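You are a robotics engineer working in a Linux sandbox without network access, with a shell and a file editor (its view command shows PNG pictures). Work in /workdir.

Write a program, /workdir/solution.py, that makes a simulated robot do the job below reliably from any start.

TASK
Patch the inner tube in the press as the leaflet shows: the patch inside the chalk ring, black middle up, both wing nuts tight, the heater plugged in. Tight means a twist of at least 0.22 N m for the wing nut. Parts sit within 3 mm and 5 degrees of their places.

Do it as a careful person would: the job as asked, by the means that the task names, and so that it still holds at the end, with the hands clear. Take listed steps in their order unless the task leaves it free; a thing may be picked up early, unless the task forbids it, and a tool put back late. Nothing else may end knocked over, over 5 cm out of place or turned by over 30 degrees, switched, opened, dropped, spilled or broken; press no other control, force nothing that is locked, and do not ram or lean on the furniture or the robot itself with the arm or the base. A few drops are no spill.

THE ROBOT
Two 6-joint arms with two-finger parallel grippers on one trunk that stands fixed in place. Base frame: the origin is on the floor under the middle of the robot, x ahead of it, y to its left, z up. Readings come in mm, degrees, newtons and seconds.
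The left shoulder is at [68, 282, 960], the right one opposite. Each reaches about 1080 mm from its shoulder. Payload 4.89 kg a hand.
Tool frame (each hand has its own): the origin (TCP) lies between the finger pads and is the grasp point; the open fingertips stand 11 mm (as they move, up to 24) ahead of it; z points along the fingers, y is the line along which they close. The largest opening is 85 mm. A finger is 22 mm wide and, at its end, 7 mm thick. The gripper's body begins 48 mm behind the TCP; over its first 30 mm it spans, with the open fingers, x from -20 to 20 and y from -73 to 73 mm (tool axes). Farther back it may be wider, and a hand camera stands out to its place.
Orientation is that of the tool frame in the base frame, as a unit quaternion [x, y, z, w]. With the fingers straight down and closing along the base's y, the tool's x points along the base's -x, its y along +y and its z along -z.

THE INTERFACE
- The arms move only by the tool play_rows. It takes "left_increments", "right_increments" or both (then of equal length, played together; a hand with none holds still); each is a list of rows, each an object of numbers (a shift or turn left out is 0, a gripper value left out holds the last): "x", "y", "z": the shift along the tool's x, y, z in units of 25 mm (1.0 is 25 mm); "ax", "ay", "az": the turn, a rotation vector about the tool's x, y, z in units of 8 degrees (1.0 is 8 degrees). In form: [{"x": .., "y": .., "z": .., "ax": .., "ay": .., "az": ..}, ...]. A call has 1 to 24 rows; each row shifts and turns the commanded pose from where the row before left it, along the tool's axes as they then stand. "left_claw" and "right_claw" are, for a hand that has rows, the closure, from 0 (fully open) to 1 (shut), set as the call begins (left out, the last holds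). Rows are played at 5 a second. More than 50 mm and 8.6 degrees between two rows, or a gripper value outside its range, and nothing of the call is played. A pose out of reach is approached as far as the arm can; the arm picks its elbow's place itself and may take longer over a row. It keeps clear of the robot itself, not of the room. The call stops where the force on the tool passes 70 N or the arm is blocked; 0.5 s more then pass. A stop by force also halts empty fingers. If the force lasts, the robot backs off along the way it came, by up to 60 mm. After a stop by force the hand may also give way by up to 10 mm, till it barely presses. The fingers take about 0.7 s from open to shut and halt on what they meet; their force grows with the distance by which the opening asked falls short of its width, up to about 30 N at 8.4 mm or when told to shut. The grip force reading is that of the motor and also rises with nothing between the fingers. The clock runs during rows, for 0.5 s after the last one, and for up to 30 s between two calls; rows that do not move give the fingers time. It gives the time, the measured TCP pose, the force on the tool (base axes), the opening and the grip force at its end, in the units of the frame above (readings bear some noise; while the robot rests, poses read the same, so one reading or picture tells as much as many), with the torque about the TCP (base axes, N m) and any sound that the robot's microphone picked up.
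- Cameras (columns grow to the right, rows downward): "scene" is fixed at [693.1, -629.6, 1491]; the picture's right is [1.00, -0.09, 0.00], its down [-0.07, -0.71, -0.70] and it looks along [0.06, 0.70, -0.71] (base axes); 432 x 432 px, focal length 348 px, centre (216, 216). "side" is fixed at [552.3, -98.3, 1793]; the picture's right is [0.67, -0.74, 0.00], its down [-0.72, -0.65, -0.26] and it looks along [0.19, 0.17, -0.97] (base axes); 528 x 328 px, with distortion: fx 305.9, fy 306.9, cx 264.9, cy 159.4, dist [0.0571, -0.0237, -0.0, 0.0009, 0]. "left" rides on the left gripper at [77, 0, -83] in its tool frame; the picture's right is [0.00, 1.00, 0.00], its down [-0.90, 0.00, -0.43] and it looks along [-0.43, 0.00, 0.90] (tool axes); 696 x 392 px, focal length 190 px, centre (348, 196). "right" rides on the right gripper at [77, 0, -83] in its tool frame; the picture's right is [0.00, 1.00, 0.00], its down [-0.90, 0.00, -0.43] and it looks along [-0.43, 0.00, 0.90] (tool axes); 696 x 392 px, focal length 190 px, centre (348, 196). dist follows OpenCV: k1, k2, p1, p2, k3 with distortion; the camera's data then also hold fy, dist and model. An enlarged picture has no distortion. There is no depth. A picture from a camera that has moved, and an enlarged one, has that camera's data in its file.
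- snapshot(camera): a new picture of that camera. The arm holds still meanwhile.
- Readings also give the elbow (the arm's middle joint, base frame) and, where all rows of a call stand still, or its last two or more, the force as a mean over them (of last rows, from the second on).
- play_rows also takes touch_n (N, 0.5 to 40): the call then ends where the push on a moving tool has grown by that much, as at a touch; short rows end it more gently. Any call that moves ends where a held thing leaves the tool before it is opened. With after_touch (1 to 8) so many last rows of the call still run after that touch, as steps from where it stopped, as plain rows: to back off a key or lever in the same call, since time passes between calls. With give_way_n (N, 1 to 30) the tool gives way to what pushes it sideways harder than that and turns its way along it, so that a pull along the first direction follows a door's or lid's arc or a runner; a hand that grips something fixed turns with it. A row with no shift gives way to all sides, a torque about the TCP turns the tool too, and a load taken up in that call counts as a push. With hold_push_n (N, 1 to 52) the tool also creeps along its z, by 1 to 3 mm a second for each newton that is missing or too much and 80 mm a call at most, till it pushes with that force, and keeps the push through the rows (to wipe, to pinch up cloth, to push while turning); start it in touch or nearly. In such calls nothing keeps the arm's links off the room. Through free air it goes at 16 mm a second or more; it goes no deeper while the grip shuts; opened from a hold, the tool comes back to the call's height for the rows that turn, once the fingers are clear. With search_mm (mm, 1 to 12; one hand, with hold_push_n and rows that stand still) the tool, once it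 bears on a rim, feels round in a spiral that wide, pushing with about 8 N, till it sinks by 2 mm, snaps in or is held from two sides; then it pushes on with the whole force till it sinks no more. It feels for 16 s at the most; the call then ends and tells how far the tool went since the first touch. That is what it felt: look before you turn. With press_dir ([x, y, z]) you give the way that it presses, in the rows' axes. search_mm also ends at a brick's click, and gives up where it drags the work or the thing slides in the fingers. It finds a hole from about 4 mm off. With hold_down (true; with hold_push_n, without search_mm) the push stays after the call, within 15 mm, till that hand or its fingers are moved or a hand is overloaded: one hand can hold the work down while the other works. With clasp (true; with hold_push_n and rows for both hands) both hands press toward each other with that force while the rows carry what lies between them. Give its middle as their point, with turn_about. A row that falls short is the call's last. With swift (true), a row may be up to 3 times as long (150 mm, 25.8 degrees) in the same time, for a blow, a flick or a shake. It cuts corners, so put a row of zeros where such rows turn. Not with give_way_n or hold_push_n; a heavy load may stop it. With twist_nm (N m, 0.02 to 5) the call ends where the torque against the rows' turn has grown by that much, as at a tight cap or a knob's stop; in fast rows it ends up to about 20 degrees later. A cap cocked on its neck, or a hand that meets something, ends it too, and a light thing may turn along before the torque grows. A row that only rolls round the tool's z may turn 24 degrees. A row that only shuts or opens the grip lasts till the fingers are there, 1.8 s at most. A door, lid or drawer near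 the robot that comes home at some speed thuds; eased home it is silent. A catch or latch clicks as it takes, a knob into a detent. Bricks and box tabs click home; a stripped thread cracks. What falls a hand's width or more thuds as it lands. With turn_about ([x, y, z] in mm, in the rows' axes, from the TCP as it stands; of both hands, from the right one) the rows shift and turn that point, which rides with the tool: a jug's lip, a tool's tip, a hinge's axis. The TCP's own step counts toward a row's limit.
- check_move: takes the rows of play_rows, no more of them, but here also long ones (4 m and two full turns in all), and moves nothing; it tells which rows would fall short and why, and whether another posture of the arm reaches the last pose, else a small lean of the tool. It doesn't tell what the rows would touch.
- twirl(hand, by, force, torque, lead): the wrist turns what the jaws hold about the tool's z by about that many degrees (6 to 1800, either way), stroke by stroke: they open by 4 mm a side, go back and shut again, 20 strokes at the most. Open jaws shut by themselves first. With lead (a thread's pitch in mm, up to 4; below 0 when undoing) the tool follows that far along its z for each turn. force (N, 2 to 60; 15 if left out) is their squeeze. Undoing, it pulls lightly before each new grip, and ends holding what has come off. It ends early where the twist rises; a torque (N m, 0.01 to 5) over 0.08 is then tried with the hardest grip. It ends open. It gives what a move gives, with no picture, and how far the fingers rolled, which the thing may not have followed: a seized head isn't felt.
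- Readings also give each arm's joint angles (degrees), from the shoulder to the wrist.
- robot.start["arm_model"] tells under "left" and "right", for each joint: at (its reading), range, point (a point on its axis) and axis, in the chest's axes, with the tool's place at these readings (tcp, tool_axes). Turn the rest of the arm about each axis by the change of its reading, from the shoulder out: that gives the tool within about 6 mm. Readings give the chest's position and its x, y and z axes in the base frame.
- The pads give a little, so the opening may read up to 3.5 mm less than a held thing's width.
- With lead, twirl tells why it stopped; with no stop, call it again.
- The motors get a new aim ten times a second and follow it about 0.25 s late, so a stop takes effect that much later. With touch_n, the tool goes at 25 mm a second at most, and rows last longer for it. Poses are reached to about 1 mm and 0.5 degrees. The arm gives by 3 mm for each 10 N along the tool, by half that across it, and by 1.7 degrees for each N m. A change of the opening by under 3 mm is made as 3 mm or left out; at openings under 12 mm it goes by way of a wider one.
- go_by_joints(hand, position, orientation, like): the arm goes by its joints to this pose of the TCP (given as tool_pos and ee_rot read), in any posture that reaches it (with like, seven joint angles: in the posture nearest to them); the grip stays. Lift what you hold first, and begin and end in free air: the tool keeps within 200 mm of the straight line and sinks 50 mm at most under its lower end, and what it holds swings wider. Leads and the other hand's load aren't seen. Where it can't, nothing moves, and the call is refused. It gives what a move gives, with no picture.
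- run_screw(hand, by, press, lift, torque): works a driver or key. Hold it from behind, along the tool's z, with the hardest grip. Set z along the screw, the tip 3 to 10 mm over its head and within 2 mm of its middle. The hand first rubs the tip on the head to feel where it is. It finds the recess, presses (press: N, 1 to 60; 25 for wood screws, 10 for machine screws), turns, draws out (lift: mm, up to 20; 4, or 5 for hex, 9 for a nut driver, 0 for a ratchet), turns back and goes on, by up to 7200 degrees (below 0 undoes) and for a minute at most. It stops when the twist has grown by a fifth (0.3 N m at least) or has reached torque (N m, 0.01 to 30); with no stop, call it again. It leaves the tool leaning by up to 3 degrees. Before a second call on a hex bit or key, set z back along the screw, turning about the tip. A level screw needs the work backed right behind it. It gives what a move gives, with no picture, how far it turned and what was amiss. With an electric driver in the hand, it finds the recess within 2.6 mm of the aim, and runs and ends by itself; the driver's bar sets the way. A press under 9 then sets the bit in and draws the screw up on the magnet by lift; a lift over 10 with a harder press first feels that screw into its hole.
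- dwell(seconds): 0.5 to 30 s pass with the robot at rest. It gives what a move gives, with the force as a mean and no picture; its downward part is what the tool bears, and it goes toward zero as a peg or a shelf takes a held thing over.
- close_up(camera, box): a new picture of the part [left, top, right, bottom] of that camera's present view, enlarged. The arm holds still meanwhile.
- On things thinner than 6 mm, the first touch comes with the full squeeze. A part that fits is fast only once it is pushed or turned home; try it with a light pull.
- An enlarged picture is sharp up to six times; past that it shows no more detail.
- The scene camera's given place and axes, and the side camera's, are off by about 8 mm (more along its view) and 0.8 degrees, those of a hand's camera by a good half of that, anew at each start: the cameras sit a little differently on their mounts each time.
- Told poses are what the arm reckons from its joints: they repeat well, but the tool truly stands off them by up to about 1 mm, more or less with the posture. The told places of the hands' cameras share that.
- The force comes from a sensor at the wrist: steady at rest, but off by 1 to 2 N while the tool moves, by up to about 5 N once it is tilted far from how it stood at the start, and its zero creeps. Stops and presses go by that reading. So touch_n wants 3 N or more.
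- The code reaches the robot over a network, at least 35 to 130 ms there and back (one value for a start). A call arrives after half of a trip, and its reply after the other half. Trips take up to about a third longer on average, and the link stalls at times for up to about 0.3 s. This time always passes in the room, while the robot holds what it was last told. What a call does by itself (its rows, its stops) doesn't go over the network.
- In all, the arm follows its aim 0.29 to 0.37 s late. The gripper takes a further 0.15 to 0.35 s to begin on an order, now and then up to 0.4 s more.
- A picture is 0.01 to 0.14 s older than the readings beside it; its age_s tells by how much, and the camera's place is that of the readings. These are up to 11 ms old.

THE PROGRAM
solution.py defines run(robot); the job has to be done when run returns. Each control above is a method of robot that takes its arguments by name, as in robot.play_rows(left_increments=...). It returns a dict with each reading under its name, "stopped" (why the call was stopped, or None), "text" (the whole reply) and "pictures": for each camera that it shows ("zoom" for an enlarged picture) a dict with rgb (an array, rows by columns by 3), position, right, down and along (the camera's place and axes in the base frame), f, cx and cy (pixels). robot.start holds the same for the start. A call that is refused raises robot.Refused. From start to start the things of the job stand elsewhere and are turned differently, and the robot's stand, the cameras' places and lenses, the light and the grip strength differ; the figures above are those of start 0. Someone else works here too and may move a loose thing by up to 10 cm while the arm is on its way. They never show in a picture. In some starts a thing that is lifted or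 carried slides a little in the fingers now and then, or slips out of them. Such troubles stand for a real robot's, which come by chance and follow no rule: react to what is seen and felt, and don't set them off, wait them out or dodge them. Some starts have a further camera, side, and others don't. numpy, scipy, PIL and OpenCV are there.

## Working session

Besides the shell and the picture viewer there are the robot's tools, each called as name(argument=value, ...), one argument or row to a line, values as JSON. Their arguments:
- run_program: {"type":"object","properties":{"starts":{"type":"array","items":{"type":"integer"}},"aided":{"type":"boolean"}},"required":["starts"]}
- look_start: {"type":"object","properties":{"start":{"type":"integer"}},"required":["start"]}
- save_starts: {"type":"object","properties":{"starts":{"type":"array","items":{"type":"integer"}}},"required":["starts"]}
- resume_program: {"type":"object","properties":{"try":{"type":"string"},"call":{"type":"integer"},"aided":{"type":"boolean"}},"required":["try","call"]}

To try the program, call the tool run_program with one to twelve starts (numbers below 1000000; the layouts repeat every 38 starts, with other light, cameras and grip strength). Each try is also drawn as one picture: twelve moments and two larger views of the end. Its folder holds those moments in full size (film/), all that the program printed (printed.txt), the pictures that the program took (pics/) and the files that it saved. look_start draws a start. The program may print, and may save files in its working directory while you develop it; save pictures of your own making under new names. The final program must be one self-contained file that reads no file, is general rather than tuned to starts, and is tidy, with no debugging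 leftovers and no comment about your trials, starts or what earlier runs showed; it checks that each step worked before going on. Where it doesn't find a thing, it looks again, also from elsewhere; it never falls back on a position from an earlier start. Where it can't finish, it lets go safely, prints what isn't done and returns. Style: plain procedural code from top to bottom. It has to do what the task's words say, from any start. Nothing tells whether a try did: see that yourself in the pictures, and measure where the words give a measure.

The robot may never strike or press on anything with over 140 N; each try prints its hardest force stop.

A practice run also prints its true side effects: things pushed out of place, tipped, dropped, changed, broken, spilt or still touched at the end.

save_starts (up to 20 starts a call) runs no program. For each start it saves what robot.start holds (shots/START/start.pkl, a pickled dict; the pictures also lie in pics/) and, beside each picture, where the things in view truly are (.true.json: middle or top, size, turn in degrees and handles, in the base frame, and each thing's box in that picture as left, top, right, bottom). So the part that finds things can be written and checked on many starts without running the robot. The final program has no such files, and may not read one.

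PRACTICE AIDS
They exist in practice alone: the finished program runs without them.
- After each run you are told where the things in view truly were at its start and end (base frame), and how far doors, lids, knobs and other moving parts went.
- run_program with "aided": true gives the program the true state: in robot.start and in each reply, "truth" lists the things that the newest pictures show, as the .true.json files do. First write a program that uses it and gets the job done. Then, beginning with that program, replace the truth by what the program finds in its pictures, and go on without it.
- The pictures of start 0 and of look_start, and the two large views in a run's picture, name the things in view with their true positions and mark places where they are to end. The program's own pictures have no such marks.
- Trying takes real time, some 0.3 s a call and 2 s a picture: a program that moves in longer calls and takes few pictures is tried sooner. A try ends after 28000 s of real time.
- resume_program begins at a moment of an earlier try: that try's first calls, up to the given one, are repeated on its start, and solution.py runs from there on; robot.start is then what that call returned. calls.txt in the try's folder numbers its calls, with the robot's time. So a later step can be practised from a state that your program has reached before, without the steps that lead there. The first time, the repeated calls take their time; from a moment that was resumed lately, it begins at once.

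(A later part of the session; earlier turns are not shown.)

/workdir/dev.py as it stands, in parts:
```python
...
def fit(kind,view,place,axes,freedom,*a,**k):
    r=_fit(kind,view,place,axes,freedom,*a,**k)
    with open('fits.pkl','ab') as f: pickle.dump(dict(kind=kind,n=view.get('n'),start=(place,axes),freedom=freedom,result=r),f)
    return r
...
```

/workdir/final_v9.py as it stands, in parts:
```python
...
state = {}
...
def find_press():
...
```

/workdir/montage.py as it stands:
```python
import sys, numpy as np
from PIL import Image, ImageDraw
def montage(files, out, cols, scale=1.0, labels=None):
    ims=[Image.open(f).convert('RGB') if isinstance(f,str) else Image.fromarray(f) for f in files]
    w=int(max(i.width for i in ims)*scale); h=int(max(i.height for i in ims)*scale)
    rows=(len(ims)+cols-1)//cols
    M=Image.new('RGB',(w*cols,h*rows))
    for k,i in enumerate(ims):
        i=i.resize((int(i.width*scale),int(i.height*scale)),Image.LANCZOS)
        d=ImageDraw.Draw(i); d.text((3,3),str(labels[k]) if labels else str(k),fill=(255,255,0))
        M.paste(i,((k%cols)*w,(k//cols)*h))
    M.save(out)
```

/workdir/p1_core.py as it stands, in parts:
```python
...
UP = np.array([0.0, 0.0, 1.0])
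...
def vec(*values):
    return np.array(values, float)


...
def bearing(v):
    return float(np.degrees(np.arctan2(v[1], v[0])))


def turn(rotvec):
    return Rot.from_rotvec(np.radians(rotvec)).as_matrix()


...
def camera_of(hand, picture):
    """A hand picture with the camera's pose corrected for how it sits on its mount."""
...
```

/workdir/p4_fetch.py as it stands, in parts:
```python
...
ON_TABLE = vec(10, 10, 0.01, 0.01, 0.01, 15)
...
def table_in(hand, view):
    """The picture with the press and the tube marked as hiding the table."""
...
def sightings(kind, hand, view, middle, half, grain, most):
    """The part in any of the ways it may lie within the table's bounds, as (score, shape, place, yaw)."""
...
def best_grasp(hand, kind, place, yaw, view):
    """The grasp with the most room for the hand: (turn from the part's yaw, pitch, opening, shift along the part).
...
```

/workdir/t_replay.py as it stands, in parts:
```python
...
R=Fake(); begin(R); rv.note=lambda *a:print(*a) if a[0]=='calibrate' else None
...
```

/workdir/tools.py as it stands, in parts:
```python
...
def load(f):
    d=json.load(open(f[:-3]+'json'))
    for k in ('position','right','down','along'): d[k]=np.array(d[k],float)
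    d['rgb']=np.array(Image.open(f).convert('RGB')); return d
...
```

run_program(
  starts=[218,208,211,213],
  aided=true,
)

```text
start 218: the program ran to its end; ended at 290 s after 260 calls; force stops 1, the hardest at 70 N; side effects: none; picture: runs/094_start218/film.png
truly, at the start (base frame, mm): rubber patch middle [538.0, 110.0, 761.0], turned -87.0 degrees; round mould plate middle [587.0, -30.0, 744.0], turned -20.0 degrees; heater block middle [567.0, 292.0, 762.0], turned -45.0 degrees; clamp bar middle [703.0, -272.0, 745.0], turned 19.0 degrees; wing nut middle [618.0, -151.0, 750.0], turned 5.0 degrees; wing nut middle [639.0, -101.0, 750.0], turned -95.0 degrees; heater plug middle [833.0, -61.0, 749.0], turned 84.0 degrees; patch rest middle [538.0, 110.0, 750.0], turned -87.0 degrees
truly, at the end (base frame, mm): rubber patch middle [690.0, 34.0, 781.0], turned -166.0 degrees; round mould plate middle [587.0, -30.0, 744.0], turned -20.0 degrees; heater block middle [567.0, 292.0, 762.0], turned -45.0 degrees; clamp bar middle [703.0, -272.0, 745.0], turned 19.0 degrees; wing nut middle [618.0, -151.0, 750.0], turned 5.0 degrees; wing nut middle [639.0, -101.0, 750.0], turned -95.0 degrees; heater plug middle [833.0, -61.0, 749.0], turned 84.0 degrees; blue lead middle [579.0, 561.0, 743.0]; blue plug middle [676.0, 538.0, 746.0], turned -90.0 degrees; orange lead middle [579.0, 659.0, 743.0]; blue plug middle [676.0, 584.0, 746.0], turned -90.0 degrees; orange plug middle [676.0, 636.0, 746.0], turned -90.0 degrees

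start 208: the program ran to its end; ended at 363 s after 275 calls; force stops 0; side effects: none; picture: runs/094_start208/film.png
truly, at the start (base frame, mm): rubber patch middle [785.0, -13.0, 761.0], turned -111.0 degrees; round mould plate middle [911.0, 73.0, 744.0], turned 43.0 degrees; heater block middle [808.0, 182.0, 762.0], turned -93.0 degrees; clamp bar middle [952.0, -469.0, 745.0], turned -101.0 degrees; wing nut middle [748.0, -307.0, 750.0], turned 177.0 degrees; wing nut middle [745.0, -181.0, 750.0], turned -97.0 degrees; heater plug middle [1005.0, -309.0, 749.0], turned 87.0 degrees; patch rest middle [785.0, -13.0, 750.0], turned -111.0 degrees
truly, at the end (base frame, mm): rubber patch middle [892.0, -168.0, 781.0], turned -121.0 degrees; round mould plate middle [911.0, 73.0, 744.0], turned 43.0 degrees; heater block middle [808.0, 182.0, 762.0], turned -93.0 degrees; clamp bar middle [952.0, -469.0, 745.0], turned -101.0 degrees; wing nut middle [748.0, -307.0, 750.0], turned 177.0 degrees; wing nut middle [745.0, -181.0, 750.0], turned -97.0 degrees; heater plug middle [1005.0, -309.0, 749.0], turned 87.0 degrees

start 211: the program ran to its end; ended at 310 s after 267 calls; force stops 0; side effects: none; picture: runs/094_start211/film.png
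truly, at the start (base frame, mm): rubber patch middle [685.0, 132.0, 761.0], turned -73.0 degrees; round mould plate middle [735.0, 271.0, 744.0], turned -43.0 degrees; heater block middle [656.0, 404.0, 762.0], turned 24.0 degrees; clamp bar middle [793.0, -265.0, 745.0], turned 85.0 degrees; wing nut middle [707.0, -3.0, 750.0], turned -170.0 degrees; wing nut middle [691.0, -149.0, 750.0], turned -92.0 degrees; heater plug middle [999.0, -81.0, 749.0], turned 86.0 degrees; blue lead middle [729.0, 561.0, 743.0]; blue plug middle [826.0, 538.0, 746.0], turned -90.0 degrees; orange lead middle [729.0, 659.0, 743.0]; blue plug middle [826.0, 584.0, 746.0], turned -90.0 degrees; orange plug middle [826.0, 636.0, 746.0], turned -90.0 degrees; orange plug middle [826.0, 682.0, 746.0], turned -90.0 degrees
truly, at the end (base frame, mm): rubber patch middle [840.0, 36.0, 781.0], turned -162.0 degrees; round mould plate middle [735.0, 271.0, 744.0], turned -43.0 degrees; heater block middle [656.0, 404.0, 762.0], turned 24.0 degrees; clamp bar middle [793.0, -265.0, 745.0], turned 85.0 degrees; wing nut middle [707.0, -3.0, 750.0], turned -170.0 degrees; wing nut middle [691.0, -149.0, 750.0], turned -92.0 degrees; heater plug middle [999.0, -81.0, 749.0], turned 86.0 degrees; blue lead middle [729.0, 561.0, 743.0]

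start 213: the program ran to its end; ended at 309 s after 262 calls; force stops 0; side effects: none; picture: runs/094_start213/film.png
truly, at the start (base frame, mm): rubber patch middle [663.0, 135.0, 761.0], turned -94.0 degrees; round mould plate middle [629.0, 0.0, 744.0], turned -140.0 degrees; heater block middle [701.0, 261.0, 762.0], turned 169.0 degrees; clamp bar middle [784.0, -217.0, 745.0], turned 164.0 degrees; wing nut middle [621.0, -141.0, 750.0], turned 29.0 degrees; wing nut middle [651.0, -75.0, 750.0], turned -19.0 degrees; heater plug middle [945.0, -96.0, 749.0], turned 81.0 degrees; patch rest middle [663.0, 135.0, 750.0], turned -94.0 degrees; blue plug middle [776.0, 488.0, 746.0], turned -90.0 degrees; blue lead middle [679.0, 511.0, 743.0]; blue plug middle [776.0, 534.0, 746.0], turned -90.0 degrees; orange plug middle [776.0, 586.0, 746.0], turned -90.0 degrees
truly, at the end (base frame, mm): rubber patch middle [789.0, -15.0, 781.0], turned -172.0 degrees; round mould plate middle [629.0, 0.0, 744.0], turned -140.0 degrees; heater block middle [701.0, 261.0, 762.0], turned 169.0 degrees; clamp bar middle [784.0, -217.0, 745.0], turned 164.0 degrees; wing nut middle [621.0, -141.0, 750.0], turned 29.0 degrees; wing nut middle [651.0, -75.0, 750.0], turned -19.0 degrees; heater plug middle [945.0, -96.0, 749.0], turned 81.0 degrees; blue lead middle [679.0, 511.0, 743.0]; orange lead middle [679.0, 609.0, 743.0]; blue plug middle [776.0, 488.0, 746.0], turned -90.0 degrees
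```

```bash
cd /workdir && cp final_v9.py solution.py; python3 - <<'E'
import glob,re
for d in sorted(glob.glob('runs/094_*')):
    print(d); out=''
    for l in open(d+'/log.txt'):
        w=l.split()
        if w[2]=='HEIGHT': print(out); out='h=%s '%w[3]
        elif w[2]=='reached': out+=' reach %s'%w[5][:-1]
        elif w[2]=='gripped': out+=' grip w%s dz%s F%s'%(w[4],w[8][:-1],w[11][:-1])
        elif w[2]=='stop' and w[3]!='None': out+=' STOP '+' '.join(w[3:12])
        elif w[2]=='held': out+=' held '+' '.join(w[4:])
        elif w[2]=='lowered': out+=' low %s'%w[6][:-1]
        elif w[2]=='placed': out+=' placed '+' '.join(w[6:8])
        elif w[2]=='stopped' and w[3]!='touch': out+=' STOPPED '+l
    print(out)
E
```

```text
runs/094_start208
 reach 0.31 grip w39.30 dz0.41 F0.00 STOPPED 81 #44 stopped stopped in row 11 (right hand): the held thing left the tool; the commanded pose is now th [882.7 -139.4 818.8] [-0.30 0.10 -0.70]
 placed [0.00 0.00 reach -0.69 grip w39.60 dz0.91 F2.70 held 1.00 39.60 [0.18 0.94 -0.48] [-0.02 0.13 -0.01] low -0.58 placed [-0.84 -0.08 placed [-0.88 -0.10
h=-0.30  reach 0.71 grip w38.40 dz1.51 F1.70 held 0.36 37.20 [-3.1 0.47 -2.52] [0.14 -23.8 -0.05] placed [-1.18 0.27
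h=0.30  reach 0.21 grip w37.20 dz1.51 F2.50 placed [-0.62 0.90
h=0.80  reach 0.91 grip w37.20 dz1.11 F0.60 placed [-0.97 0.69
h=1.30  reach 0.41 grip w37.20 dz0.61 F0.90 placed [-0.79 1.28
h=-0.30  reach -0.99 grip w39.30 dz0.01 F1.20 held 1.00 39.30 [0.22 0.59 -1.14] [-0.01 -0.02 -0.00] low -1.04 placed [-0.28 0.15
h=0.30  reach -0.49 grip w36.90 dz2.21 F5.1 placed [0.03 -1.96
h=0.80  reach -0.49 grip w37.20 dz1.11 F3.4 placed [0.08 -1.34
h=1.30  reach 0.81 grip w37.20 dz0.61 F0.70 placed [0.16 -0.94
h=-0.30  reach 0.71 grip w37.50 dz1.91 F2.40 placed [0.71 -1.57
h=0.30  reach 0.31 grip w35.70 dz2.31 F3.7 placed [1.11 -1.47
h=0.80  reach -0.69 grip w37.20 dz1.41 F2.80 placed [1.08 -2.14
h=1.30  reach -0.39 grip w38.40 dz1.11 F-0.50 STOP stopped in row 1 (right hand): the held thing held 0.30 38.40 [0.00 0.00 0.00] [0.00 0.00 0.00] low 0.40 placed [1.51 -2.47
runs/094_start211
 reach -0.62 grip w39.60 dz-0.52 F0.80 held 1.00 39.60 [0.94 0.07 -1.09] [-0.26 0.02 0.02] low 0.91 placed [-1.11 0.00 placed [-0.90 -0.06
h=-0.30  reach 0.08 grip w40.00 dz0.58 F1.70 held 1.00 40.00 [0.46 -0.11 -1.02] [-0.07 -0.00 0.00] low -0.82 placed [-0.77 0.26
h=0.30  reach -0.52 grip w39.20 dz-0.12 F1.40 held 1.00 39.20 [0.31 -0.17 -1.12] [0.14 0.08 -0.01] low -0.42 placed [-0.18 -0.28
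h=0.80  reach 0.18 grip w37.70 dz1.98 F3.9 placed [0.57 -0.99
h=1.30  reach -0.22 grip w37.70 dz0.98 F3.2 placed [1.22 -1.72
h=-0.30  reach 0.58 grip w39.20 dz0.88 F1.60 held 1.00 39.20 [0.68 -0.11 -0.90] [0.05 0.08 -0.01] low -1.10 placed [-1.10 -0.34
h=0.30  reach 0.08 grip w40.00 dz0.18 F1.30 held 1.00 40.00 [0.83 0.11 -0.99] [-0.05 0.11 -0.00] low -0.59 placed [0.03 -0.04
h=0.80  reach -0.62 grip w40.00 dz-0.42 F0.70 held 1.00 40.00 [0.26 -0.07 -0.67] [-0.06 0.09 0.00] low -0.67 placed [-0.94 0.16
h=1.30  reach 0.08 grip w36.60 dz1.38 F3.5 placed [-0.91 0.95
h=-0.30  reach -0.72 grip w39.20 dz0.78 F3.0 held 1.00 39.20 [0.92 -0.07 -0.72] [-0.09 0.13 0.00] low -0.62 placed [-0.42 0.10
h=0.30  reach -1.42 grip w39.60 dz0.08 F3.5 held 1.00 39.60 [0.46 -0.19 -0.87] [-0.04 0.13 0.00] low -0.57 placed [-0.47 0.26
h=0.80  reach 0.98 grip w36.60 dz1.98 F3.5 placed [-0.45 0.64
h=1.30  reach 0.28 grip w37.40 dz1.48 F2.80 placed [-0.39 0.64
runs/094_start213
 reach -0.11 grip w39.20 dz-0.11 F-0.10 held 1.00 39.20 [0.65 0.18 -0.53] [0.25 0.05 -0.03] low 0.57 placed [-0.78 0.17 placed [-0.50 0.33
h=-0.30  reach 0.69 grip w39.60 dz0.79 F0.00 held 1.00 39.60 [0.30 0.64 -0.86] [-0.03 0.15 -0.01] low -0.76 placed [0.04 -0.49
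h=0.30  reach 0.09 grip w39.60 dz0.29 F-0.30 held 1.00 39.60 [0.27 0.42 -1.03] [-0.07 0.17 -0.00] low -0.92 placed [-1.00 0.35
h=0.80  reach -0.21 grip w36.40 dz1.29 F3.1 placed [-0.38 1.31
h=1.30  reach -0.71 grip w35.60 dz1.49 F2.90 placed [-0.17 2.43
h=-0.30  reach -0.31 grip w38.80 dz0.29 F1.90 held 1.00 38.80 [0.39 0.11 -1.11] [-0.05 0.10 -0.00] low -1.10 placed [-0.85 0.54
h=0.30  reach 0.39 grip w37.60 dz1.79 F2.10 placed [-0.90 1.00
h=0.80  reach -0.41 grip w39.60 dz-0.21 F0.20 held 1.00 39.60 [0.38 0.44 -0.82] [-0.02 0.17 -0.00] STOPPED 221 #181 stopped stopped in row 9 (right hand): the held thing left the tool; the commanded pose is now the [789.9 -15.3 805.1] [0.00 0.30 1.90]
 low 1.18 held 0.30 36.40 [0.00 0.00 0.00] [0.00 0.00 0.00] placed [-0.05 0.36
h=1.30  reach -0.31 grip w38.80 dz-0.11 F0.30 held 1.00 38.80 [0.24 0.51 -0.63] [-0.04 0.20 -0.01] low 1.07 held 0.30 36.40 [0.00 0.00 0.00] [0.00 0.00 0.00] placed [-0.61 1.93
h=-0.30  reach 0.49 grip w37.60 dz2.79 F4.3 placed [-0.84 1.37
h=0.30  reach 0.79 grip w37.20 dz2.19 F3.0 placed [-1.34 1.31
h=0.80  reach -0.21 grip w37.20 dz1.59 F3.1 placed [-1.74 0.53
h=1.30  reach 0.09 grip w37.20 dz1.09 F2.40 placed [-1.49 0.49
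runs/094_start218
 reach 0.83 grip w39.40 dz0.83 F0.10 held 1.00 39.40 [0.86 0.29 -0.94] [0.49 0.15 -0.07] low -0.63 placed [-0.57 -0.15 placed [-0.53 -0.15
h=-0.30  reach 0.23 grip w39.40 dz0.53 F-0.40 held 1.00 39.40 [0.85 -0.03 -0.95] [-0.07 0.22 0.00] low -0.95 placed [-0.18 0.20
h=0.30  reach -0.27 grip w40.10 dz0.03 F1.10 held 1.00 40.10 [0.80 0.26 -0.68] [-0.07 0.09 -0.00] low -0.67 placed [-0.72 -0.07
h=0.80  reach 0.03 grip w37.10 dz1.63 F2.90 placed [-0.61 0.82
h=1.30  reach -0.17 grip w37.70 dz1.13 F2.70 placed [-0.64 1.24
h=-0.30  reach 0.23 grip w39.40 dz0.73 F1.70 held 0.30 37.10 [0.00 0.00 0.00] [0.00 0.00 0.00] placed [-1.08 -0.36
h=0.30  reach -0.67 grip w39.40 dz0.03 F1.40 held 0.99 39.40 [0.35 0.19 -0.76] [0.01 0.22 -0.01] low -0.96 placed [-0.98 0.74
h=0.80  reach 0.23 grip w36.70 dz1.93 F3.7 placed [-0.56 2.07
h=1.30  reach -0.47 grip w37.10 dz1.33 F3.3 placed [-1.32 3.2
h=-0.30  reach 0.33 grip w39.40 dz0.43 F0.30 held 1.00 39.40 [0.60 0.31 -1.30] [-0.05 0.22 0.00] low -1.09 placed [0.03 0.50
h=0.30  reach 0.93 grip w37.70 dz1.93 F2.20 placed [-0.20 1.65
h=0.80  reach -0.37 grip w39.40 dz0.03 F1.10 held 1.00 39.40 [0.76 -0.14 -0.92] [0.23 0.37 -0.03] low -0.92 placed [-0.67 0.21
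h=1.30  reach 0.43 grip w36.70 dz1.53 F2.80 placed [-0.81 -0.65
```

```bash
cd /workdir && cat > solution.py <<'E'
def run(robot):
    s=robot.start
    print(s['stopped']); print({k:s[k] for k in s if k.startswith(('right_tool','right_wrist','right_grip'))})
E
```

```text
(no output)
```

resume_program(
  try="087_start218",
  call=63,
)

```text
start 218: the program ran to its end; ended at 95 s after 0 calls; force stops 1, the hardest at 70 N; side effects: tp patch is still touched; picture: runs/095_start218/film.png
truly, at the start (base frame, mm): rubber patch middle [538.0, 110.0, 761.0], turned -87.0 degrees; round mould plate middle [587.0, -30.0, 744.0], turned -20.0 degrees; heater block middle [567.0, 292.0, 762.0], turned -45.0 degrees; clamp bar middle [703.0, -272.0, 745.0], turned 19.0 degrees; wing nut middle [618.0, -151.0, 750.0], turned 5.0 degrees; wing nut middle [639.0, -101.0, 750.0], turned -95.0 degrees; heater plug middle [833.0, -61.0, 749.0], turned 84.0 degrees; patch rest middle [538.0, 110.0, 750.0], turned -87.0 degrees
truly, at the end (base frame, mm): rubber patch middle [690.0, 33.0, 782.0], turned -123.0 degrees; round mould plate middle [587.0, -30.0, 744.0], turned -20.0 degrees; heater block middle [567.0, 292.0, 762.0], turned -45.0 degrees; clamp bar middle [703.0, -272.0, 745.0], turned 19.0 degrees; wing nut middle [618.0, -151.0, 750.0], turned 5.0 degrees; wing nut middle [639.0, -101.0, 750.0], turned -95.0 degrees; heater plug middle [833.0, -61.0, 749.0], turned 84.0 degrees; patch rest middle [538.0, 110.0, 750.0], turned -87.0 degrees; punctured inner tube middle [903.0, 35.0, 760.0]; heater lead middle [897.0, -90.0, 744.0]; blue lead middle [579.0, 561.0, 743.0]; leaflet middle [1044.0, 35.0, 1033.0], turned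 -90.0 degrees; blue plug middle [676.0, 538.0, 746.0], turned -90.0 degrees; orange lead middle [579.0, 659.0, 743.0]; blue plug middle [676.0, 584.0, 746.0], turned -90.0 degrees; orange plug middle [676.0, 636.0, 746.0], turned -90.0 degrees
stopped in row 1 (right hand): the force on the tool passed its limit at 70 N (the readings are from after the stop); the commanded pose is now the measured one
{'right_tool_pos': [688.7, 35.3, 805.3], 'right_wrist_force': [-0.6, 1.1, 1.6], 'right_wrist_torque': [-0.15, 0.07, -0.02], 'right_gripper_width': 36.7, 'right_gripper_force': 0.2}
```

save_starts(
  starts=[214],
)

```text
shots/214: start.pkl, pics/000_scene.true.json, pics/000_right.true.json, pics/000_left.true.json, pics/000_side.true.json
```

```bash
cd /workdir && cp final_v9.py solution.py; sed -n 1,20p t_replay.py > t_state.py; cat >> t_state.py <<'E'
find_press(); print(state['press'],R.k)
state['done']=sys.argv[3].split(',')
pickle.dump({k:v for k,v in state.items() if k not in('robot','readings','survey')},open(f'state_{start}.pkl','wb'))
E
sed -n 17,24p t_state.py; cat rv.py; cat p3_parts.py; grep -n "def over_base" -A10 p*.py
```

```text
                out[h+'_tool_pos']=p; out[h+'_ee_rot']=Rot.from_matrix(A).as_quat()
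        return out
    def close_up(s,**a):
        s.k+=1; return {'pictures':{'zoom':pic(files[s.k-1])}}
find_press(); print(state['press'],R.k)
state['done']=sys.argv[3].split(',')
pickle.dump({k:v for k,v in state.items() if k not in('robot','readings','survey')},open(f'state_{start}.pkl','wb'))
"""offline access to a run's views and fits"""
import glob,pickle,json,sys,os
import numpy as np,cv2
from PIL import Image
from montage import montage
exec(open('p1_core.py').read()+open('p2_press.py').read()+open('p3_parts.py').read()+open('p4_fetch.py').read()+open('p5_job.py').read())
np.set_printoptions(precision=2,suppress=True,linewidth=200)
def note(*a): pass
def many(f):
    out=[]
    if not os.path.exists(f): return out
    with open(f,'rb') as h:
        while True:
            try: out.append(pickle.load(h))
            except EOFError: return out
class Run:
    def __init__(s,tag):
        s.d=glob.glob('runs/'+tag.replace('_','_start') if '_start' not in tag else 'runs/'+tag)[0]
        s.meta=many(s.d+'/views.pkl'); s.fits=many(s.d+'/fits.pkl'); s.files=sorted(glob.glob(s.d+'/pics/*zoom.png'),key=lambda f:int(os.path.basename(f).split('_')[0]))
        s.idx={m['n']:k for k,m in enumerate(s.meta)}
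    def raw(s,n): return np.array(Image.open(s.files[s.idx[n]]).convert('RGB'))
    def view(s,n):
        m=s.meta[s.idx[n]]; return dict(m,rgb=(s.raw(n)/m["grey"]).astype(np.float32),hidden=np.zeros(s.raw(n).shape[:2],np.float32))
    def overlay(s,n,kind=None,pose=None,size=300):
        v=s.view(n); im=s.raw(n)
        if pose is None:
            F=[f for f in s.fits if f['n']==n]
            if not F: return cv2.resize(im,(size*696//392,size))[:,size*152//392:][:,:size].copy()
            f=max(F,key=lambda f:f['result'][0]); kind=f['kind']; pose=f['result'][1:]
        p,A=pose; px=project(v,p+silhouette(OUTLINES[kind],(v['place']-p)@A)[0]@A.T)
        mid=(px.max(0)+px.min(0))/2; h=max((px.max(0)-px.min(0)).max()/2*1.25,60); sc=size/2/h
        im=cv2.warpAffine(im,np.array([[sc,0,size/2-(mid[0]-.5)*sc],[0,sc,size/2-(mid[1]-.5)*sc]]),(size,size))
        for a in (px-mid)*sc+size/2: cv2.circle(im,tuple(int(c*16) for c in a),14,(0,255,0),-1,shift=4)
        return im
if __name__=='__main__':
    ims=[];lab=[];raw=False
    for a in sys.argv[1:]:
        if a=='raw': raw=True
        elif '_' in a: R=Run(a); t=a
        else: ims.append(R.raw(int(a)) if raw else R.overlay(int(a))); lab.append(t+' '+a)
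    montage(ims,'m1.png',min(len(ims),2 if raw else 4),0.8 if raw else 1.0,lab)


# ---------------------------------------------------------------- the loose parts

def arc(x, radius, low, high, bevel=0.0, start=0.0, stop=360.0):
    """Outline rows (x, y, normal x, normal y, low, high, bevel) of a round wall; a radius below 0 is a hole."""
    count = max(3, int(abs(radius) * np.radians(stop - start) / 1.5))
    gap = (stop - start) / count / 2
    spokes = ring_points(1.0, count, start + gap, stop + gap)[:, :2]
    return np.c_[[x, 0] + abs(radius) * spokes, np.sign(radius) * spokes, np.tile([low, high, bevel], (count, 1))]


def wall(a, b, low, high, bevel=0.0):
    """Outline rows of a straight wall that faces to the right of the way from a to b."""
    along = np.subtract(b, a)
    count = max(2, int(np.linalg.norm(along) / 1.5))
    points = a + along * ((np.arange(count) + 0.5) / count)[:, None]
    return np.c_[points, np.tile([*unit(vec(along[1], -along[0])), low, high, bevel], (count, 1))]


def both_ends(*pieces):
    half = np.concatenate(pieces)
    return np.r_[half, half * [-1, -1, -1, -1, 1, 1, 1]]


def both_sides(*pieces):
    half = np.concatenate(pieces)
    return np.r_[half, half * [1, -1, 1, -1, 1, 1, 1]]


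WING = [(0, 7.5), (9, 11), (10.5, 15.5), (7.5, 19.3), (3.5, 18.3), (-6, 8.5), (-10, 8.5)]
OUTLINES = {
    "patch": np.r_[arc(0, 20.1, 0, 3), arc(0, -14.25, 3.4, 3.4)],
    "plate": arc(0, 27, 6, 8),
    "block": both_ends(wall((27, 27), (-27, 27), 4, 26, 2), wall((30, 10), (30, 24), 4, 26, 2),
                       wall((30, -24), (30, -10), 4, 26, 2), arc(54, 11.5, 8, 18, 0, -130, 130),
                       arc(54, -4.7, 8, 18), wall((43, 8), (36, 8), 8, 18), wall((36, -8), (43, -8), 8, 18)),
    "bar": both_ends(wall((66, 19), (-66, 19), 0, 10), wall((68, -18), (68, 18), 0, 10),
                     arc(54, -5.2, 0, 10), arc(0, -13, 0, 10, 0, -90, 90)),
    "fallen bar": both_ends(wall((66, 5), (-66, 5), 0, 38), wall((68, -4), (68, 4), 0, 38)),
    "nut": both_ends(arc(0, 8.5, 0, 10, 0, 20, 160), arc(0, -4.25, 0, 10, 0, -90, 90),
                     wall((18, 1.5), (12, 1.5), 9, 19), wall((12, -1.5), (18, -1.5), 9, 19),
                     wall((19.5, -1.2), (19.5, 1.2), 12, 20, 3.5)),
    "fallen nut": both_sides(wall((0, 0), (0, 7), 2, 15), wall((-10, 8), (-10, 0), 2, 15),
                             *[wall(a, b, 7, 10) for a, b in zip(WING, WING[1:])]),
    "plug": both_ends(wall((11.5, 9), (-11.5, 9), 0, 18, 2.5), wall((14, -6.5), (14, 6.5), 0, 18, 2.5)),
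}
SYMMETRY = {"patch": 1, "plate": 1, "fallen nut": 360}
FACE = {"patch": 3.0, "plate": 8.0, "block": 20.0, "bar": 10.0, "fallen bar": 19.0,
        "nut": 10.0, "fallen nut": 9.0, "plug": 14.0}


def ramp(values, low, high):
    return np.clip((values - low) / (high - low), 0, 1)


def paint(kind, image):
    """How much each pixel of a white-balanced picture has the colour of this kind of part."""
    red, green, blue = np.moveaxis(image, -1, 0) / (cv2.dilate(image.max(-1), np.ones((3, 3))) + 0.1)
    light = np.log(np.maximum(image.min(-1), 0.05))
    yellow = ramp(green - blue, 0.04, 0.6) * ramp(red - green, 0.5, 0.35) * ramp(green - red, 0.1, 0.0)
    return {"patch": ramp(red - green, 0.2, 0.6) * ramp(green - blue, 0.0, 0.1),
            "plate": np.maximum(light, -0.9) * 1.5,
            "block": ramp(red - green, 0.05, 0.6) * ramp(green - blue, 0.2, 0.1),
            "bar": ramp(blue - red, 0.06, 0.6),
            "nut": np.maximum(yellow, ramp(light, 0.2, 0.6)),
            "plug": np.maximum(yellow, ramp(light, 0.4, 0.7) * ramp(green - blue, 0.02, 0.1)),
            "press": ramp(green - np.maximum(red, blue), 0.03, 0.12)}[kind.split()[-1]].astype(np.float32)


def share_of_outline(matched, in_sight):
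    """How well an outline matches; where it is out of sight, it counts only a little against it."""
    return matched / (0.3 + 0.7 * in_sight)


def candidates(kind, view, middle, half, grain, most=4):
    """Places on the level plane through middle that match the part's outline, best first: (score, place, yaw)."""
    outline = OUTLINES[kind]
    radius = int(np.abs(outline[:, :2]).max() * 1.1 / grain) + 2
    image, points = top_view(view, middle + UP * FACE[kind], half, grain)
    smooth = cv2.GaussianBlur(np.maximum(paint(kind, image), -0.3), (0, 0), 1.0)
    hidden = cv2.dilate(sample(view["hidden"], project(view, points)), np.ones((3, 3)))
    pictured = cv2.erode((image.max(2) > 0).astype(np.uint8), np.ones((7, 7)))
    slopes = np.array(np.gradient(smooth)) * (1 - hidden) * pictured
    slopes /= np.hypot(*slopes) + 0.06
    best, best_yaw = np.zeros(smooth.shape, np.float32), np.zeros(smooth.shape)
    for yaw in range(0, SYMMETRY.get(kind, 180), 3 if radius * grain > 50 else 10):
        spin = turn(UP * yaw)[:2, :2]
        cells = tuple(np.round(outline[:, :2] @ spin.T / grain).astype(int).T + radius)
        means = []
        for layer, weights in zip((*slopes, hidden), (*(-spin @ outline[:, 2:4].T), 1.0)):
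            kernel = np.zeros((2 * radius + 1,) * 2, np.float32)
            np.add.at(kernel, cells, weights / len(outline))
            means.append(cv2.filter2D(layer, -1, kernel, borderType=cv2.BORDER_CONSTANT))
        score = share_of_outline(means[0] + means[1], 1 - means[2])
        best_yaw[score > best] = yaw
        best = np.maximum(best, score)
    found = []
    for _ in range(most):
        peak = np.unravel_index(best.argmax(), best.shape)
        found.append((float(best[peak]), points[peak] - UP * FACE[kind], float(best_yaw[peak])))
        best[np.linalg.norm(points - points[peak], axis=-1) < max(12, 0.6 * radius * grain)] = 0
    return found


def orange_disc(view, near):
    """The patch by its colour, however it leans: its middle, the bearing of its slope and its breadth; or None."""
    grain, diameter = 0.5, 2 * OUTLINES["patch"][:, 0].max()
    image, points = top_view(view, near, 160, grain)
    orange = cv2.GaussianBlur(paint("patch", image), (0, 0), 1.0)
    mask = (orange > max(0.55 * orange.max(), 0.33)).astype(np.uint8)
    for edge in cv2.findContours(mask, cv2.RETR_EXTERNAL, cv2.CHAIN_APPROX_NONE)[0]:
        m = cv2.moments(cv2.convexHull(edge))
        spread, ways = np.linalg.eigh(vec([m["mu02"], m["mu11"]], [m["mu11"], m["mu20"]]) / max(m["m00"], 1))
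        breadth, length = 4 * grain * np.sqrt(np.abs(spread))
        if 34 < length < 56 and breadth > 10:
            ray = points[0, 0] + vec(m["m01"], m["m10"], 0) * grain / m["m00"] - view["place"]
            return view["place"] + ray * diameter / length, bearing(ways[:, 0]), breadth * diameter / length
    return None


def silhouette(outline, eye):
    """Where the walls of an outline end as seen from eye, and the outward directions there."""
    normal, (low, high, bevel) = outline[:, 2:4], outline[:, 4:].T
    out, rise = ((eye[:2] - outline[:, :2]) * normal).sum(1), eye[2] - (low + high) / 2
    outward = np.c_[normal * rise[:, None], -out] / np.hypot(out, rise)[:, None]
    corner = np.c_[outline[:, :2] - normal * bevel[:, None], np.where(out < 0, high - bevel, low + bevel)]
    return corner + outward * (bevel[:, None] - 0.25), outward


def fit(kind, view, place, axes, freedom):
    """Pull a part's outline onto the picture's edges; freedom is how far it may shift and turn along its own axes.

    Returns the share of the outline that lies on an edge, and the pose.
    """
    def posed(x):
        return place + axes @ (x * freedom)[:3], axes @ turn((x * freedom)[3:])

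    def pixels(x, points):
        origin, frame = posed(x)
        return project(view, origin + points @ frame.T)

    image, x = cv2.GaussianBlur(paint(kind, view["rgb"]), (0, 0), 0.8), np.zeros(6)
    for span in [9.0] * (kind == "fallen bar") + [5.0, 2.5, 1.2]:
        origin, frame = posed(x)
        points, outward = silhouette(OUTLINES[kind], (view["place"] - origin) @ frame)
        in_sight = sample(view["hidden"], pixels(x, points[None]))[0] < 0.5
        steps = np.arange(-span - 0.6, span + 0.61, 0.15)
        path = pixels(x, points[:, None] + outward[:, None] * steps[:, None])
        profile = sample(image, path, cv2.BORDER_REPLICATE)
        drop, steps = profile[:, :-8] - profile[:, 8:], steps[4:-4]
        peak = (drop * (1 - 0.5 * (steps / span) ** 2)).argmax(1)
        strength = drop[np.arange(len(peak)), peak]
        weight = np.maximum(drop - 0.6 * strength[:, None], 0) * (np.abs(steps - steps[peak, None]) < 1.0)
        seen = in_sight & (strength > 0.12) & ((path > 0) & (path < image.shape[::-1])).all((1, 2))
        if seen.sum() < 8:
            return 0.0, place, axes
        offset = weight[seen] @ steps / weight[seen].sum(1)
        points, outward = points[seen], outward[seen]
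        target = pixels(x, points + outward * offset[:, None])
        across = pixels(x, points + outward) - pixels(x, points)
        across /= (across ** 2).sum(1, keepdims=True)

        def misses(x):
            return ((pixels(x, points) - target) * across).sum(1)

        for _ in range(6):
            miss = misses(x)
            slope = np.stack([(misses(x + 0.01 * e) - miss) / 0.01 for e in np.eye(6)])
            trust = 1 / (1 + (miss / (0.25 * span)) ** 2) ** 2 / (0.4 * span) ** 2
            x = x - np.linalg.solve(slope * trust @ slope.T + np.eye(6), slope * trust @ miss + x)
    return share_of_outline((np.abs(misses(x)) < 0.6).sum() / len(seen), in_sight.mean()), *posed(x)
p2_press.py:135:def over_base(hand, points):
p2_press.py-136-    """How far the innermost of these points reaches over the edge of the press's base."""
p2_press.py-137-    return max((BASE - np.abs((points - on_press(hand)) @ press_frame(hand))[:, :2]).min(1).max(), 0.0)
p2_press.py-138-
p2_press.py-139-
p2_press.py-140-def survey(offset=(0.0, 0.0)):
p2_press.py-141-    """One picture of each half of the table; the table's colour becomes the cameras' grey."""
p2_press.py-142-    state.update(survey=[], emptied={})
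p2_press.py-143-    for hand in HANDS:
p2_press.py-144-        if state["press"]:
p2_press.py-145-            park(other(hand))
```

```bash
cd /workdir && sed -i "s/^find_press(); /R=Fake(); begin(R); find_press(); /" t_state.py && python3 t_state.py runs/087_start214 214 patch,plate,block && cat > t_214.py <<'E'
from rv import *
import rv
state.update(pickle.load(open('state_214.pkl','rb'))); state['goal']=UP*64
def pic(n):
    f='runs/087_start214/pics/%03d_zoom.png'%n
    p=json.load(open(f[:-3]+'json')); p['rgb']=np.array(Image.open(f).convert('RGB')); return p
rv.note=lambda *a:print('   ',*a)
hand='right'
for n in (144,146,162,178,181,194,207,221,223):
    view=table_in(hand,camera_of(hand,pic(n))); near=vec(640,0,740)
    F=[]
    for score,shape,place,yaw in sightings('bar',hand,view,near,160,1.5,3):
        q,f,A=fit(shape,view,place,turn(UP*yaw),ON_TABLE)
        q2,f2,A2=fit(shape,view,f,A,vec(10,10,8,0.01,8,15))
        q2,f2,A2=fit(shape,view,f2,A2,vec(10,10,8,8,8,15))
        F.append(((score+q)/2,score,q,shape,f,bearing(A[:,0]),q2,f2,A2[:,2]))
    F.sort(key=lambda f:-f[0]); print(n,*F[0])
    best_grasp(hand,*F[0][3:6],view)
E
python3 t_214.py; python3 - <<'E'
from montage import montage
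ids=[126,128,141,144]
montage(['runs/087_start214/pics/%03d_zoom.png'%i for i in ids],'m1.png',2,0.8,ids)
E
```

```text
{'right': (array([739.93,  34.64, 780.08]), np.float64(-0.2679030541749384)), 'left': (array([740.71,  35.8 , 780.53]), np.float64(0.006886110055741541))} 14
144 0.47103021863028016 0.5307885408401489 0.41127189642041134 bar [668.61 -10.21 740.08] 155.7729136332362 0.4505536464299352 [668.64  -9.63 743.12] [0.05 0.02 1.  ]
    grasp bar [(np.float64(3.5894767795357443), 180, 0, np.float64(52.0), 58), (np.float64(3.9466197047981955), 180, 0, np.float64(45.0), 58), (np.float64(4.805644715663927), 0, 0, np.float64(52.0), 58)]
146 0.4036387416324941 0.39215517044067383 0.41512231282431433 fallen bar [675.81 -21.42 740.08] 148.97438012110845 0.4139433551198258 [674.02 -21.66 739.3 ] [-0.03  0.04  1.  ]
    grasp fallen bar [(np.float64(7.054259236875705), 180, 15, np.float64(24.000000000000004), 58), (np.float64(7.2401636212262765), 0, -15, np.float64(24.0), 58), (np.float64(7.985946591917209), 180, 15, np.float64(17.000000000000004), 58)]
162 0.45562411546707154 0.5424982309341431 0.36875 bar [636.2   -6.14 740.08] 159.5814673167197 0.8317214700193425 [636.68  -6.69 749.58] [-0.04  0.17  0.98]
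    grasp bar [(np.float64(4.567963552139204), 180, 0, np.float64(52.0), 58), (np.float64(4.842705393173295), 0, 0, np.float64(52.0), 58), (np.float64(4.9251064774016555), 180, 0, np.float64(45.0), 58)]
178 0.45742684602737427 0.5398536920547485 0.375 bar [636.15  -6.17 740.08] 159.6003230144812 0.82341588935349 [636.64  -6.76 749.8 ] [-0.04  0.17  0.98]
    grasp bar [(np.float64(4.6809640209398005), 180, 0, np.float64(52.0), 58), (np.float64(4.955838270930317), 0, 0, np.float64(52.0), 58), (np.float64(5.038106946202252), 180, 0, np.float64(45.0), 58)]
181 0.4949872434139252 0.5962244868278503 0.39375 bar [636.03  -6.32 740.08] 159.0950147784114 0.6805111821086263 [636.17  -5.53 751.53] [-0.2   0.05  0.98]
    grasp bar [(np.float64(3.948120930316469), 180, 0, np.float64(52.0), 58), (np.float64(4.219479319927672), 0, 0, np.float64(52.0), 58), (np.float64(4.305263855578921), 180, 0, np.float64(45.0), 58)]
194 0.472970187664032 0.555315375328064 0.390625 bar [637.75  -7.73 740.08] 158.97501596049727 0.8370607028753995 [635.96  -7.73 749.53] [-0.05  0.16  0.99]
    grasp bar [(np.float64(4.582560785029496), 180, 0, np.float64(52.0), 58), (np.float64(4.854251234318649), 0, 0, np.float64(52.0), 58), (np.float64(4.939703710291947), 180, 0, np.float64(45.0), 58)]
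207 0.46709628105163575 0.5498175621032715 0.384375 bar [637.33  -7.44 740.08] 158.7571241203953 0.8396946564885497 [635.15  -9.3  749.33] [-0.05  0.15  0.99]
    grasp bar [(np.float64(3.4347334241563856), 180, 0, np.float64(52.0), 58), (np.float64(3.7046299600904407), 0, 0, np.float64(52.0), 58), (np.float64(3.791876349418837), 180, 0, np.float64(45.0), 58)]
221 0.4722350060939789 0.5444700121879578 0.4 bar [637.    -8.96 740.08] 157.64317988484694 0.8447561364360855 [635.41  -9.   749.57] [-0.05  0.15  0.99]
    grasp bar [(np.float64(4.41453464359166), 180, 0, np.float64(52.0), 58), (np.float64(4.677267571984513), 0, 0, np.float64(52.0), 58), (np.float64(4.771677092016953), 180, 0, np.float64(45.0), 58)]
223 0.5223895668983459 0.5791541337966919 0.465625 bar [635.16  -6.47 740.08] 158.19972255461767 0.7093096896770108 [634.59  -7.6  750.92] [-0.19  0.06  0.98]
    grasp bar [(np.float64(3.502269095402721), 180, 0, np.float64(52.0), 58), (np.float64(3.7671606836500136), 0, 0, np.float64(52.0), 58), (np.float64(3.859411782246593), 180, 0, np.float64(45.0), 58)]
```

View /workdir/m1.png

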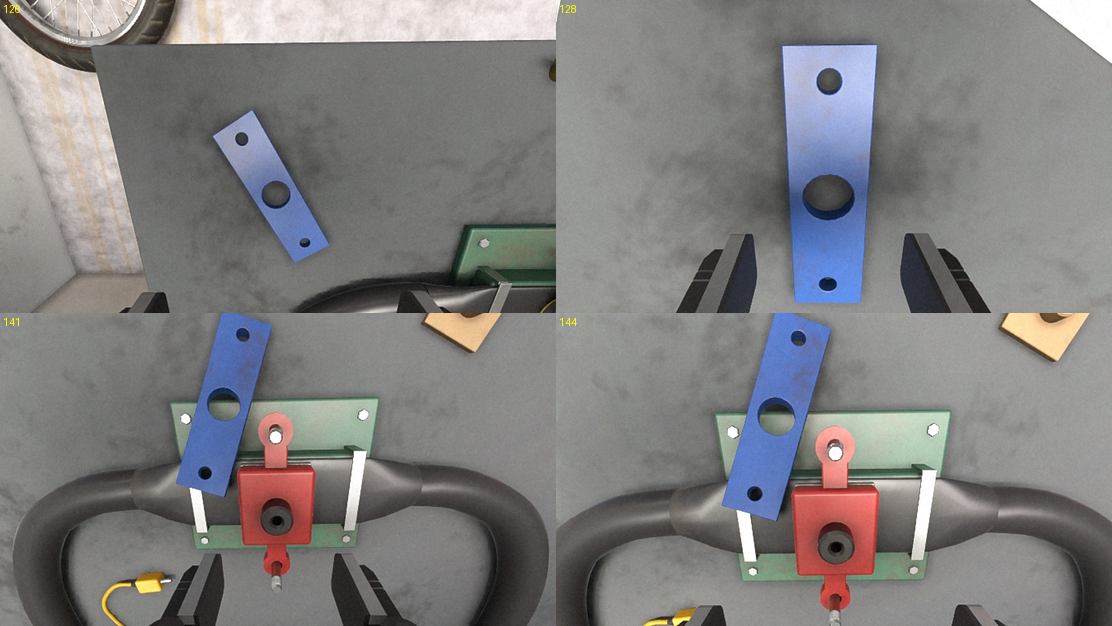

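```bash
cd /workdir && sed -n 1,128p p1_core.py; sed -n 166,232p p1_core.py; sed -n 1,30p p2_press.py; sed -n 118,138p p2_press.py; cat x_drop2.py
```

```text
"""Patch the inner tube: patch, mould plate, heater block, clamp bar, two wing nuts, heater plug.

Lengths are in millimetres, angles in degrees, forces in newtons and twists in newton metres.
"""
from itertools import product

import cv2
import numpy as np
from scipy.optimize import least_squares
from scipy.spatial.transform import Rotation as Rot

HANDS = ("right", "left")
SIDE = {"left": 1.0, "right": -1.0}
UP = np.array([0.0, 0.0, 1.0])
FINGERS_DOWN = np.diag([-1.0, 1.0, -1.0])
WORKPLACE = np.array([770.0, -40.0, -180.0])  # middle of the first survey, from the chest

state = {}


class Trouble(Exception):
    """A step could not be done."""


def vec(*values):
    return np.array(values, float)


def unit(v):
    return v / max(np.linalg.norm(v), 1e-9)


def wrap(angle, period=360.0):
    return (angle + period / 2) % period - period / 2


def heading(angle):
    return vec(np.cos(np.radians(angle)), np.sin(np.radians(angle)), 0.0)


def bearing(v):
    return float(np.degrees(np.arctan2(v[1], v[0])))


def turn(rotvec):
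    return Rot.from_rotvec(np.radians(rotvec)).as_matrix()


# ---------------------------------------------------------------- arms

def attitude(yaw, lean=(0.0, 0.0)):
    """Tool axes with the fingers down, turned by yaw, then swung toward lean (degrees in x and y)."""
    return turn([lean[1], -lean[0], 0.0]) @ turn(UP * yaw) @ FINGERS_DOWN


def yaw_and_lean(axes):
    z = axes[:, 2]
    flat = np.hypot(z[0], z[1])
    lean = z[:2] / max(flat, 1e-9) * np.degrees(np.arctan2(flat, -z[2]))
    return bearing(-(turn([-lean[1], lean[0], 0.0]) @ axes)[:, 0]), lean


def shoulder(hand):
    return state["shoulder"][hand]


def arm_plane(hand, place, axes):
    """Bearing of the arm's plane, and the millimetres of reach to spare at a tool pose."""
    wrist = place - 242.0 * axes[:, 2] - shoulder(hand)
    angle = bearing(wrist) + SIDE[hand] * np.degrees(np.arcsin(min(134.0 / np.hypot(*wrist[:2]), 1.0)))
    joint = wrist - 100.0 * unit(np.cross(axes[:, 2], heading(angle + 90)))
    return angle, 817.0 - np.hypot(joint @ heading(angle), joint[2])


def spare_reach(hand, place, axes):
    return arm_plane(hand, place, axes)[1]


def wrist_roll(hand, place, axes):
    return wrap(yaw_and_lean(axes)[0] - arm_plane(hand, place, axes)[0])


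def leaning_out(hand, place, yaw):
    """Tool axes at this yaw with the least outward lean that reaches the place."""
    outward = unit((place - shoulder(hand))[:2])
    for lean in np.arange(0.0, 30.0, 0.5):
        if spare_reach(hand, place, attitude(yaw, lean * outward)) > 1.5:
            break
    return attitude(yaw, lean * outward)


def drawn_in(hand, place, axes):
    """The pose, drawn toward the shoulder as far as the arm's reach demands."""
    inward = unit((shoulder(hand) - place) * [1, 1, 0])
    for distance in range(0, 400, 2):
        if spare_reach(hand, place + distance * inward, axes) > 1.5:
            break
    return place + distance * inward, axes


def call(name, **arguments):
    reply = getattr(state["robot"], name)(**arguments)
    state["readings"].update(reply)
    return reply


def reading(hand, name):
    return np.array(state["readings"][f"{hand}_{name}"], float)


def tool(hand):
    return reading(hand, "tool_pos"), Rot.from_quat(reading(hand, "ee_rot")).as_matrix()


def width(hand):
    return float(reading(hand, "gripper_width"))


def play(hand, rows, opening=None, **options):
    if opening is not None:
        options[hand + "_claw"] = float(np.clip(1.0 - opening / 85.0, 0.0, 1.0))
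    return call("play_rows", **{hand + "_increments": rows}, **options)


def row(shift=(0, 0, 0), rotvec=(0, 0, 0)):
    values = np.r_[np.divide(shift, 25.0), np.divide(rotvec, 8.0)]
    return dict(zip(("x", "y", "z", "ax", "ay", "az"), map(float, values)))

def settle(hand, place, axes, **options):
    """Go to a pose in free air and take out what error is left."""
    for _ in range(4):
        stopped = move(hand, place, axes, **options)
        here, now = tool(hand)
        if stopped or np.linalg.norm(here - place) < 0.45 and Rot.from_matrix(now.T @ axes).magnitude() < 0.005:
            break
    return stopped


def shift(hand, by, step=15.0, rest=0, **options):
    """Shift the commanded pose; unlike move, this is true under load as well."""
    count = int(np.clip(np.ceil(np.linalg.norm(by) / step), 1, 24 - rest))
    return play(hand, [row(tool(hand)[1].T @ by / count)] * count + [row()] * rest, **options)["stopped"]


def grip(hand, opening):
    play(hand, [row()], opening)
    return width(hand)


def travel(hand, place, axes, **options):
    """Go to a pose by way of a height that clears the press."""
    here, now = tool(hand)
    height = state["ring"][2] + 125.0
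    stops = [drawn_in(hand, vec(p[0], p[1], height), a) for p, a in ((here, now), (place, axes)) if p[2] < height - 1]
    return follow(hand, stops + [(place, axes)], **options)


def park(hand):
    place = shoulder(hand) + vec(420.0, 30.0 * SIDE[hand], 120.0)
    if np.linalg.norm(tool(hand)[0] - place) > 20:
        travel(hand, place, attitude(0.0))


# ---------------------------------------------------------------- cameras

def camera_of(hand, picture):
    """A hand picture with the camera's pose corrected for how it sits on its mount."""
    axes = np.stack([picture["right"], picture["down"], picture["along"]], 1)
    view = dict(rgb=(picture["rgb"] / state["grey"][hand]).astype(np.float32),
                hidden=np.zeros(picture["rgb"].shape[:2], np.float32),
                f=picture["f"], centre=vec(picture["cx"], picture["cy"]),
                told=(np.array(picture["position"], float), Rot.from_matrix(axes).as_matrix()))
    return remounted(view, state["mount"][hand])


def remounted(view, mount):
    place, axes = view["told"]
    return dict(view, place=place + axes @ mount[:3], axes=axes @ turn(mount[3:6]))


def project(view, points):
    local = (points - view["place"]) @ view["axes"]
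    return view["centre"] + view["f"] * local[..., :2] / np.maximum(local[..., 2:], 1.0)


def sample(image, pixels, outside=cv2.BORDER_CONSTANT):
    pixels = np.clip(pixels - 0.5, -9999, 9999).astype(np.float32)
    return cv2.remap(image, pixels[..., 0], pixels[..., 1], cv2.INTER_LINEAR, borderMode=outside)


def top_view(view, middle, half, grain):
    """The picture as a map of the level plane through middle; rows run along x, columns along y."""
    half = np.broadcast_to(half, 2)
    xs, ys = (middle[k] + np.arange(-half[k], half[k] + grain / 2, grain) for k in (0, 1))
    points = np.stack(np.broadcast_arrays(xs[:, None], ys[None, :], middle[2]), -1)


# ---------------------------------------------------------------- the press

RING_RADIUS = 23.3
RING_HEIGHT = 40.0
BASE = np.array([75.0, 90.0])  # half the length of its sides
STUD_SPAN = 54.0
STUD_TOP = 58.7
TUBE_RADIUS = 20.0
TUBE_BEND = 150.0  # the tube's middle line runs at this distance round the oblong TUBE_CORE
TUBE_CORE = np.array([[150.0, -130.0], [277.0, 130.0]])
SURVEY_OFFSETS = ((0.0, 0.0), (-120.0, 90.0), (60.0, -110.0), (-60.0, 0.0))
BOLTS = np.array([[x, y, -25.2] for x in (-61.0, 61.0) for y in (-76.0, 76.0)])


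def bright_lines(image):
    grey = cv2.GaussianBlur(image.mean(2), (0, 0), 0.7)
    return cv2.morphologyEx(grey, cv2.MORPH_TOPHAT, cv2.getStructuringElement(cv2.MORPH_ELLIPSE, (7, 7)))


def find_ring(view, near, half):
    """Middle and apparent radius of the chalk ring on the level plane through near, or None."""
    image, points = top_view(view, near, np.add(half, 32), 1.0)
    lines = np.sqrt(bright_lines(image))
    distance = np.hypot(*np.mgrid[-32:33, -32:33])
    best = (0.0, None, None)
    for radius in RING_RADIUS + np.arange(-2, 2.1):
        pattern = np.exp(-(distance - radius) ** 2 / 2.5).astype(np.float32)
        match = cv2.matchTemplate(lines, pattern, cv2.TM_CCOEFF_NORMED)
def on_press(hand, x=0.0, y=0.0, z=0.0):
    """A point given from the ring's middle, as this hand has measured the press."""
    return state["press"][hand][0] + press_frame(hand) @ vec(x, y, z)


def table_height(hand):
    return on_press(hand)[2] - RING_HEIGHT


def off_tube(hand, points):
    """How far points lie outside the tube's middle line, and the way outward there."""
    local = (points - on_press(hand))[..., :2]
    out = local - np.clip(local, *TUBE_CORE)
    distance = np.linalg.norm(out, axis=-1)
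    return distance - TUBE_BEND, out @ np.eye(2, 3) / np.maximum(distance, 1.0)[..., None]


def over_base(hand, points):
    """How far the innermost of these points reaches over the edge of the press's base."""
    return max((BASE - np.abs((points - on_press(hand)) @ press_frame(hand))[:, :2]).min(1).max(), 0.0)


import random
random.seed(os.urandom(8))
DROP=dict(block=1.0)
dropped=set()
_fetch=fetch
def fetch(kind,*a,**k):
    state['kind']=kind
    return _fetch(kind,*a,**k)
_carry=carry
def carry(hand,place,axes):
    kind=state['kind']; key=(kind,len(state['nuts']))
    if key in dropped: return _carry(hand,place,axes)
    dropped.add(key)
    if random.random()>DROP[kind]: return _carry(hand,place,axes)
    global travel
    _travel=travel
    def fake(hand,place,axes,**o):
        here,now=tool(hand); height=state["ring"][2]+125.0
        stops=[drawn_in(hand,vec(p[0],p[1],height),a) for p,a in ((here,now),(place,axes)) if p[2]<height-1]
        rows=rows_through(hand,stops+[(place,axes)],25.0)
        k=random.randint(3,min(9,len(rows)))
        for f in range(0,k,24): play(hand,rows[f:min(f+24,k)])
        w=width(hand); play(hand,[row()]*5,w+14)
        note('DROP',kind,tool(hand)[0]-state['ring']); grip(hand,GRIPS[kind][1]); note_where(kind)
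        return 'left the tool'
    travel=fake
    try: return _carry(hand,place,axes)
    finally: travel=_travel

_find=find
def find(kind,wanted,near):
    state['finds']=state.get('finds',0)
    r=_find(kind,wanted,near); note('FOUND',kind,r[1],r[2]-state['ring']); return r

def run(robot):
    begin(robot)
    try:
        find_press()
        hand,held=fetch('block','right',UP*55.5,[])
        travel(hand,*drawn_in(hand,on_press(hand,-90,80,150),attitude(0)),opening=85.0,rest=2); look(hand,on_press(hand,-60,60,-40)+ring_points(200.0,8)); note_where('block')
    except Exception: note_crash()
    save_state('end')
```

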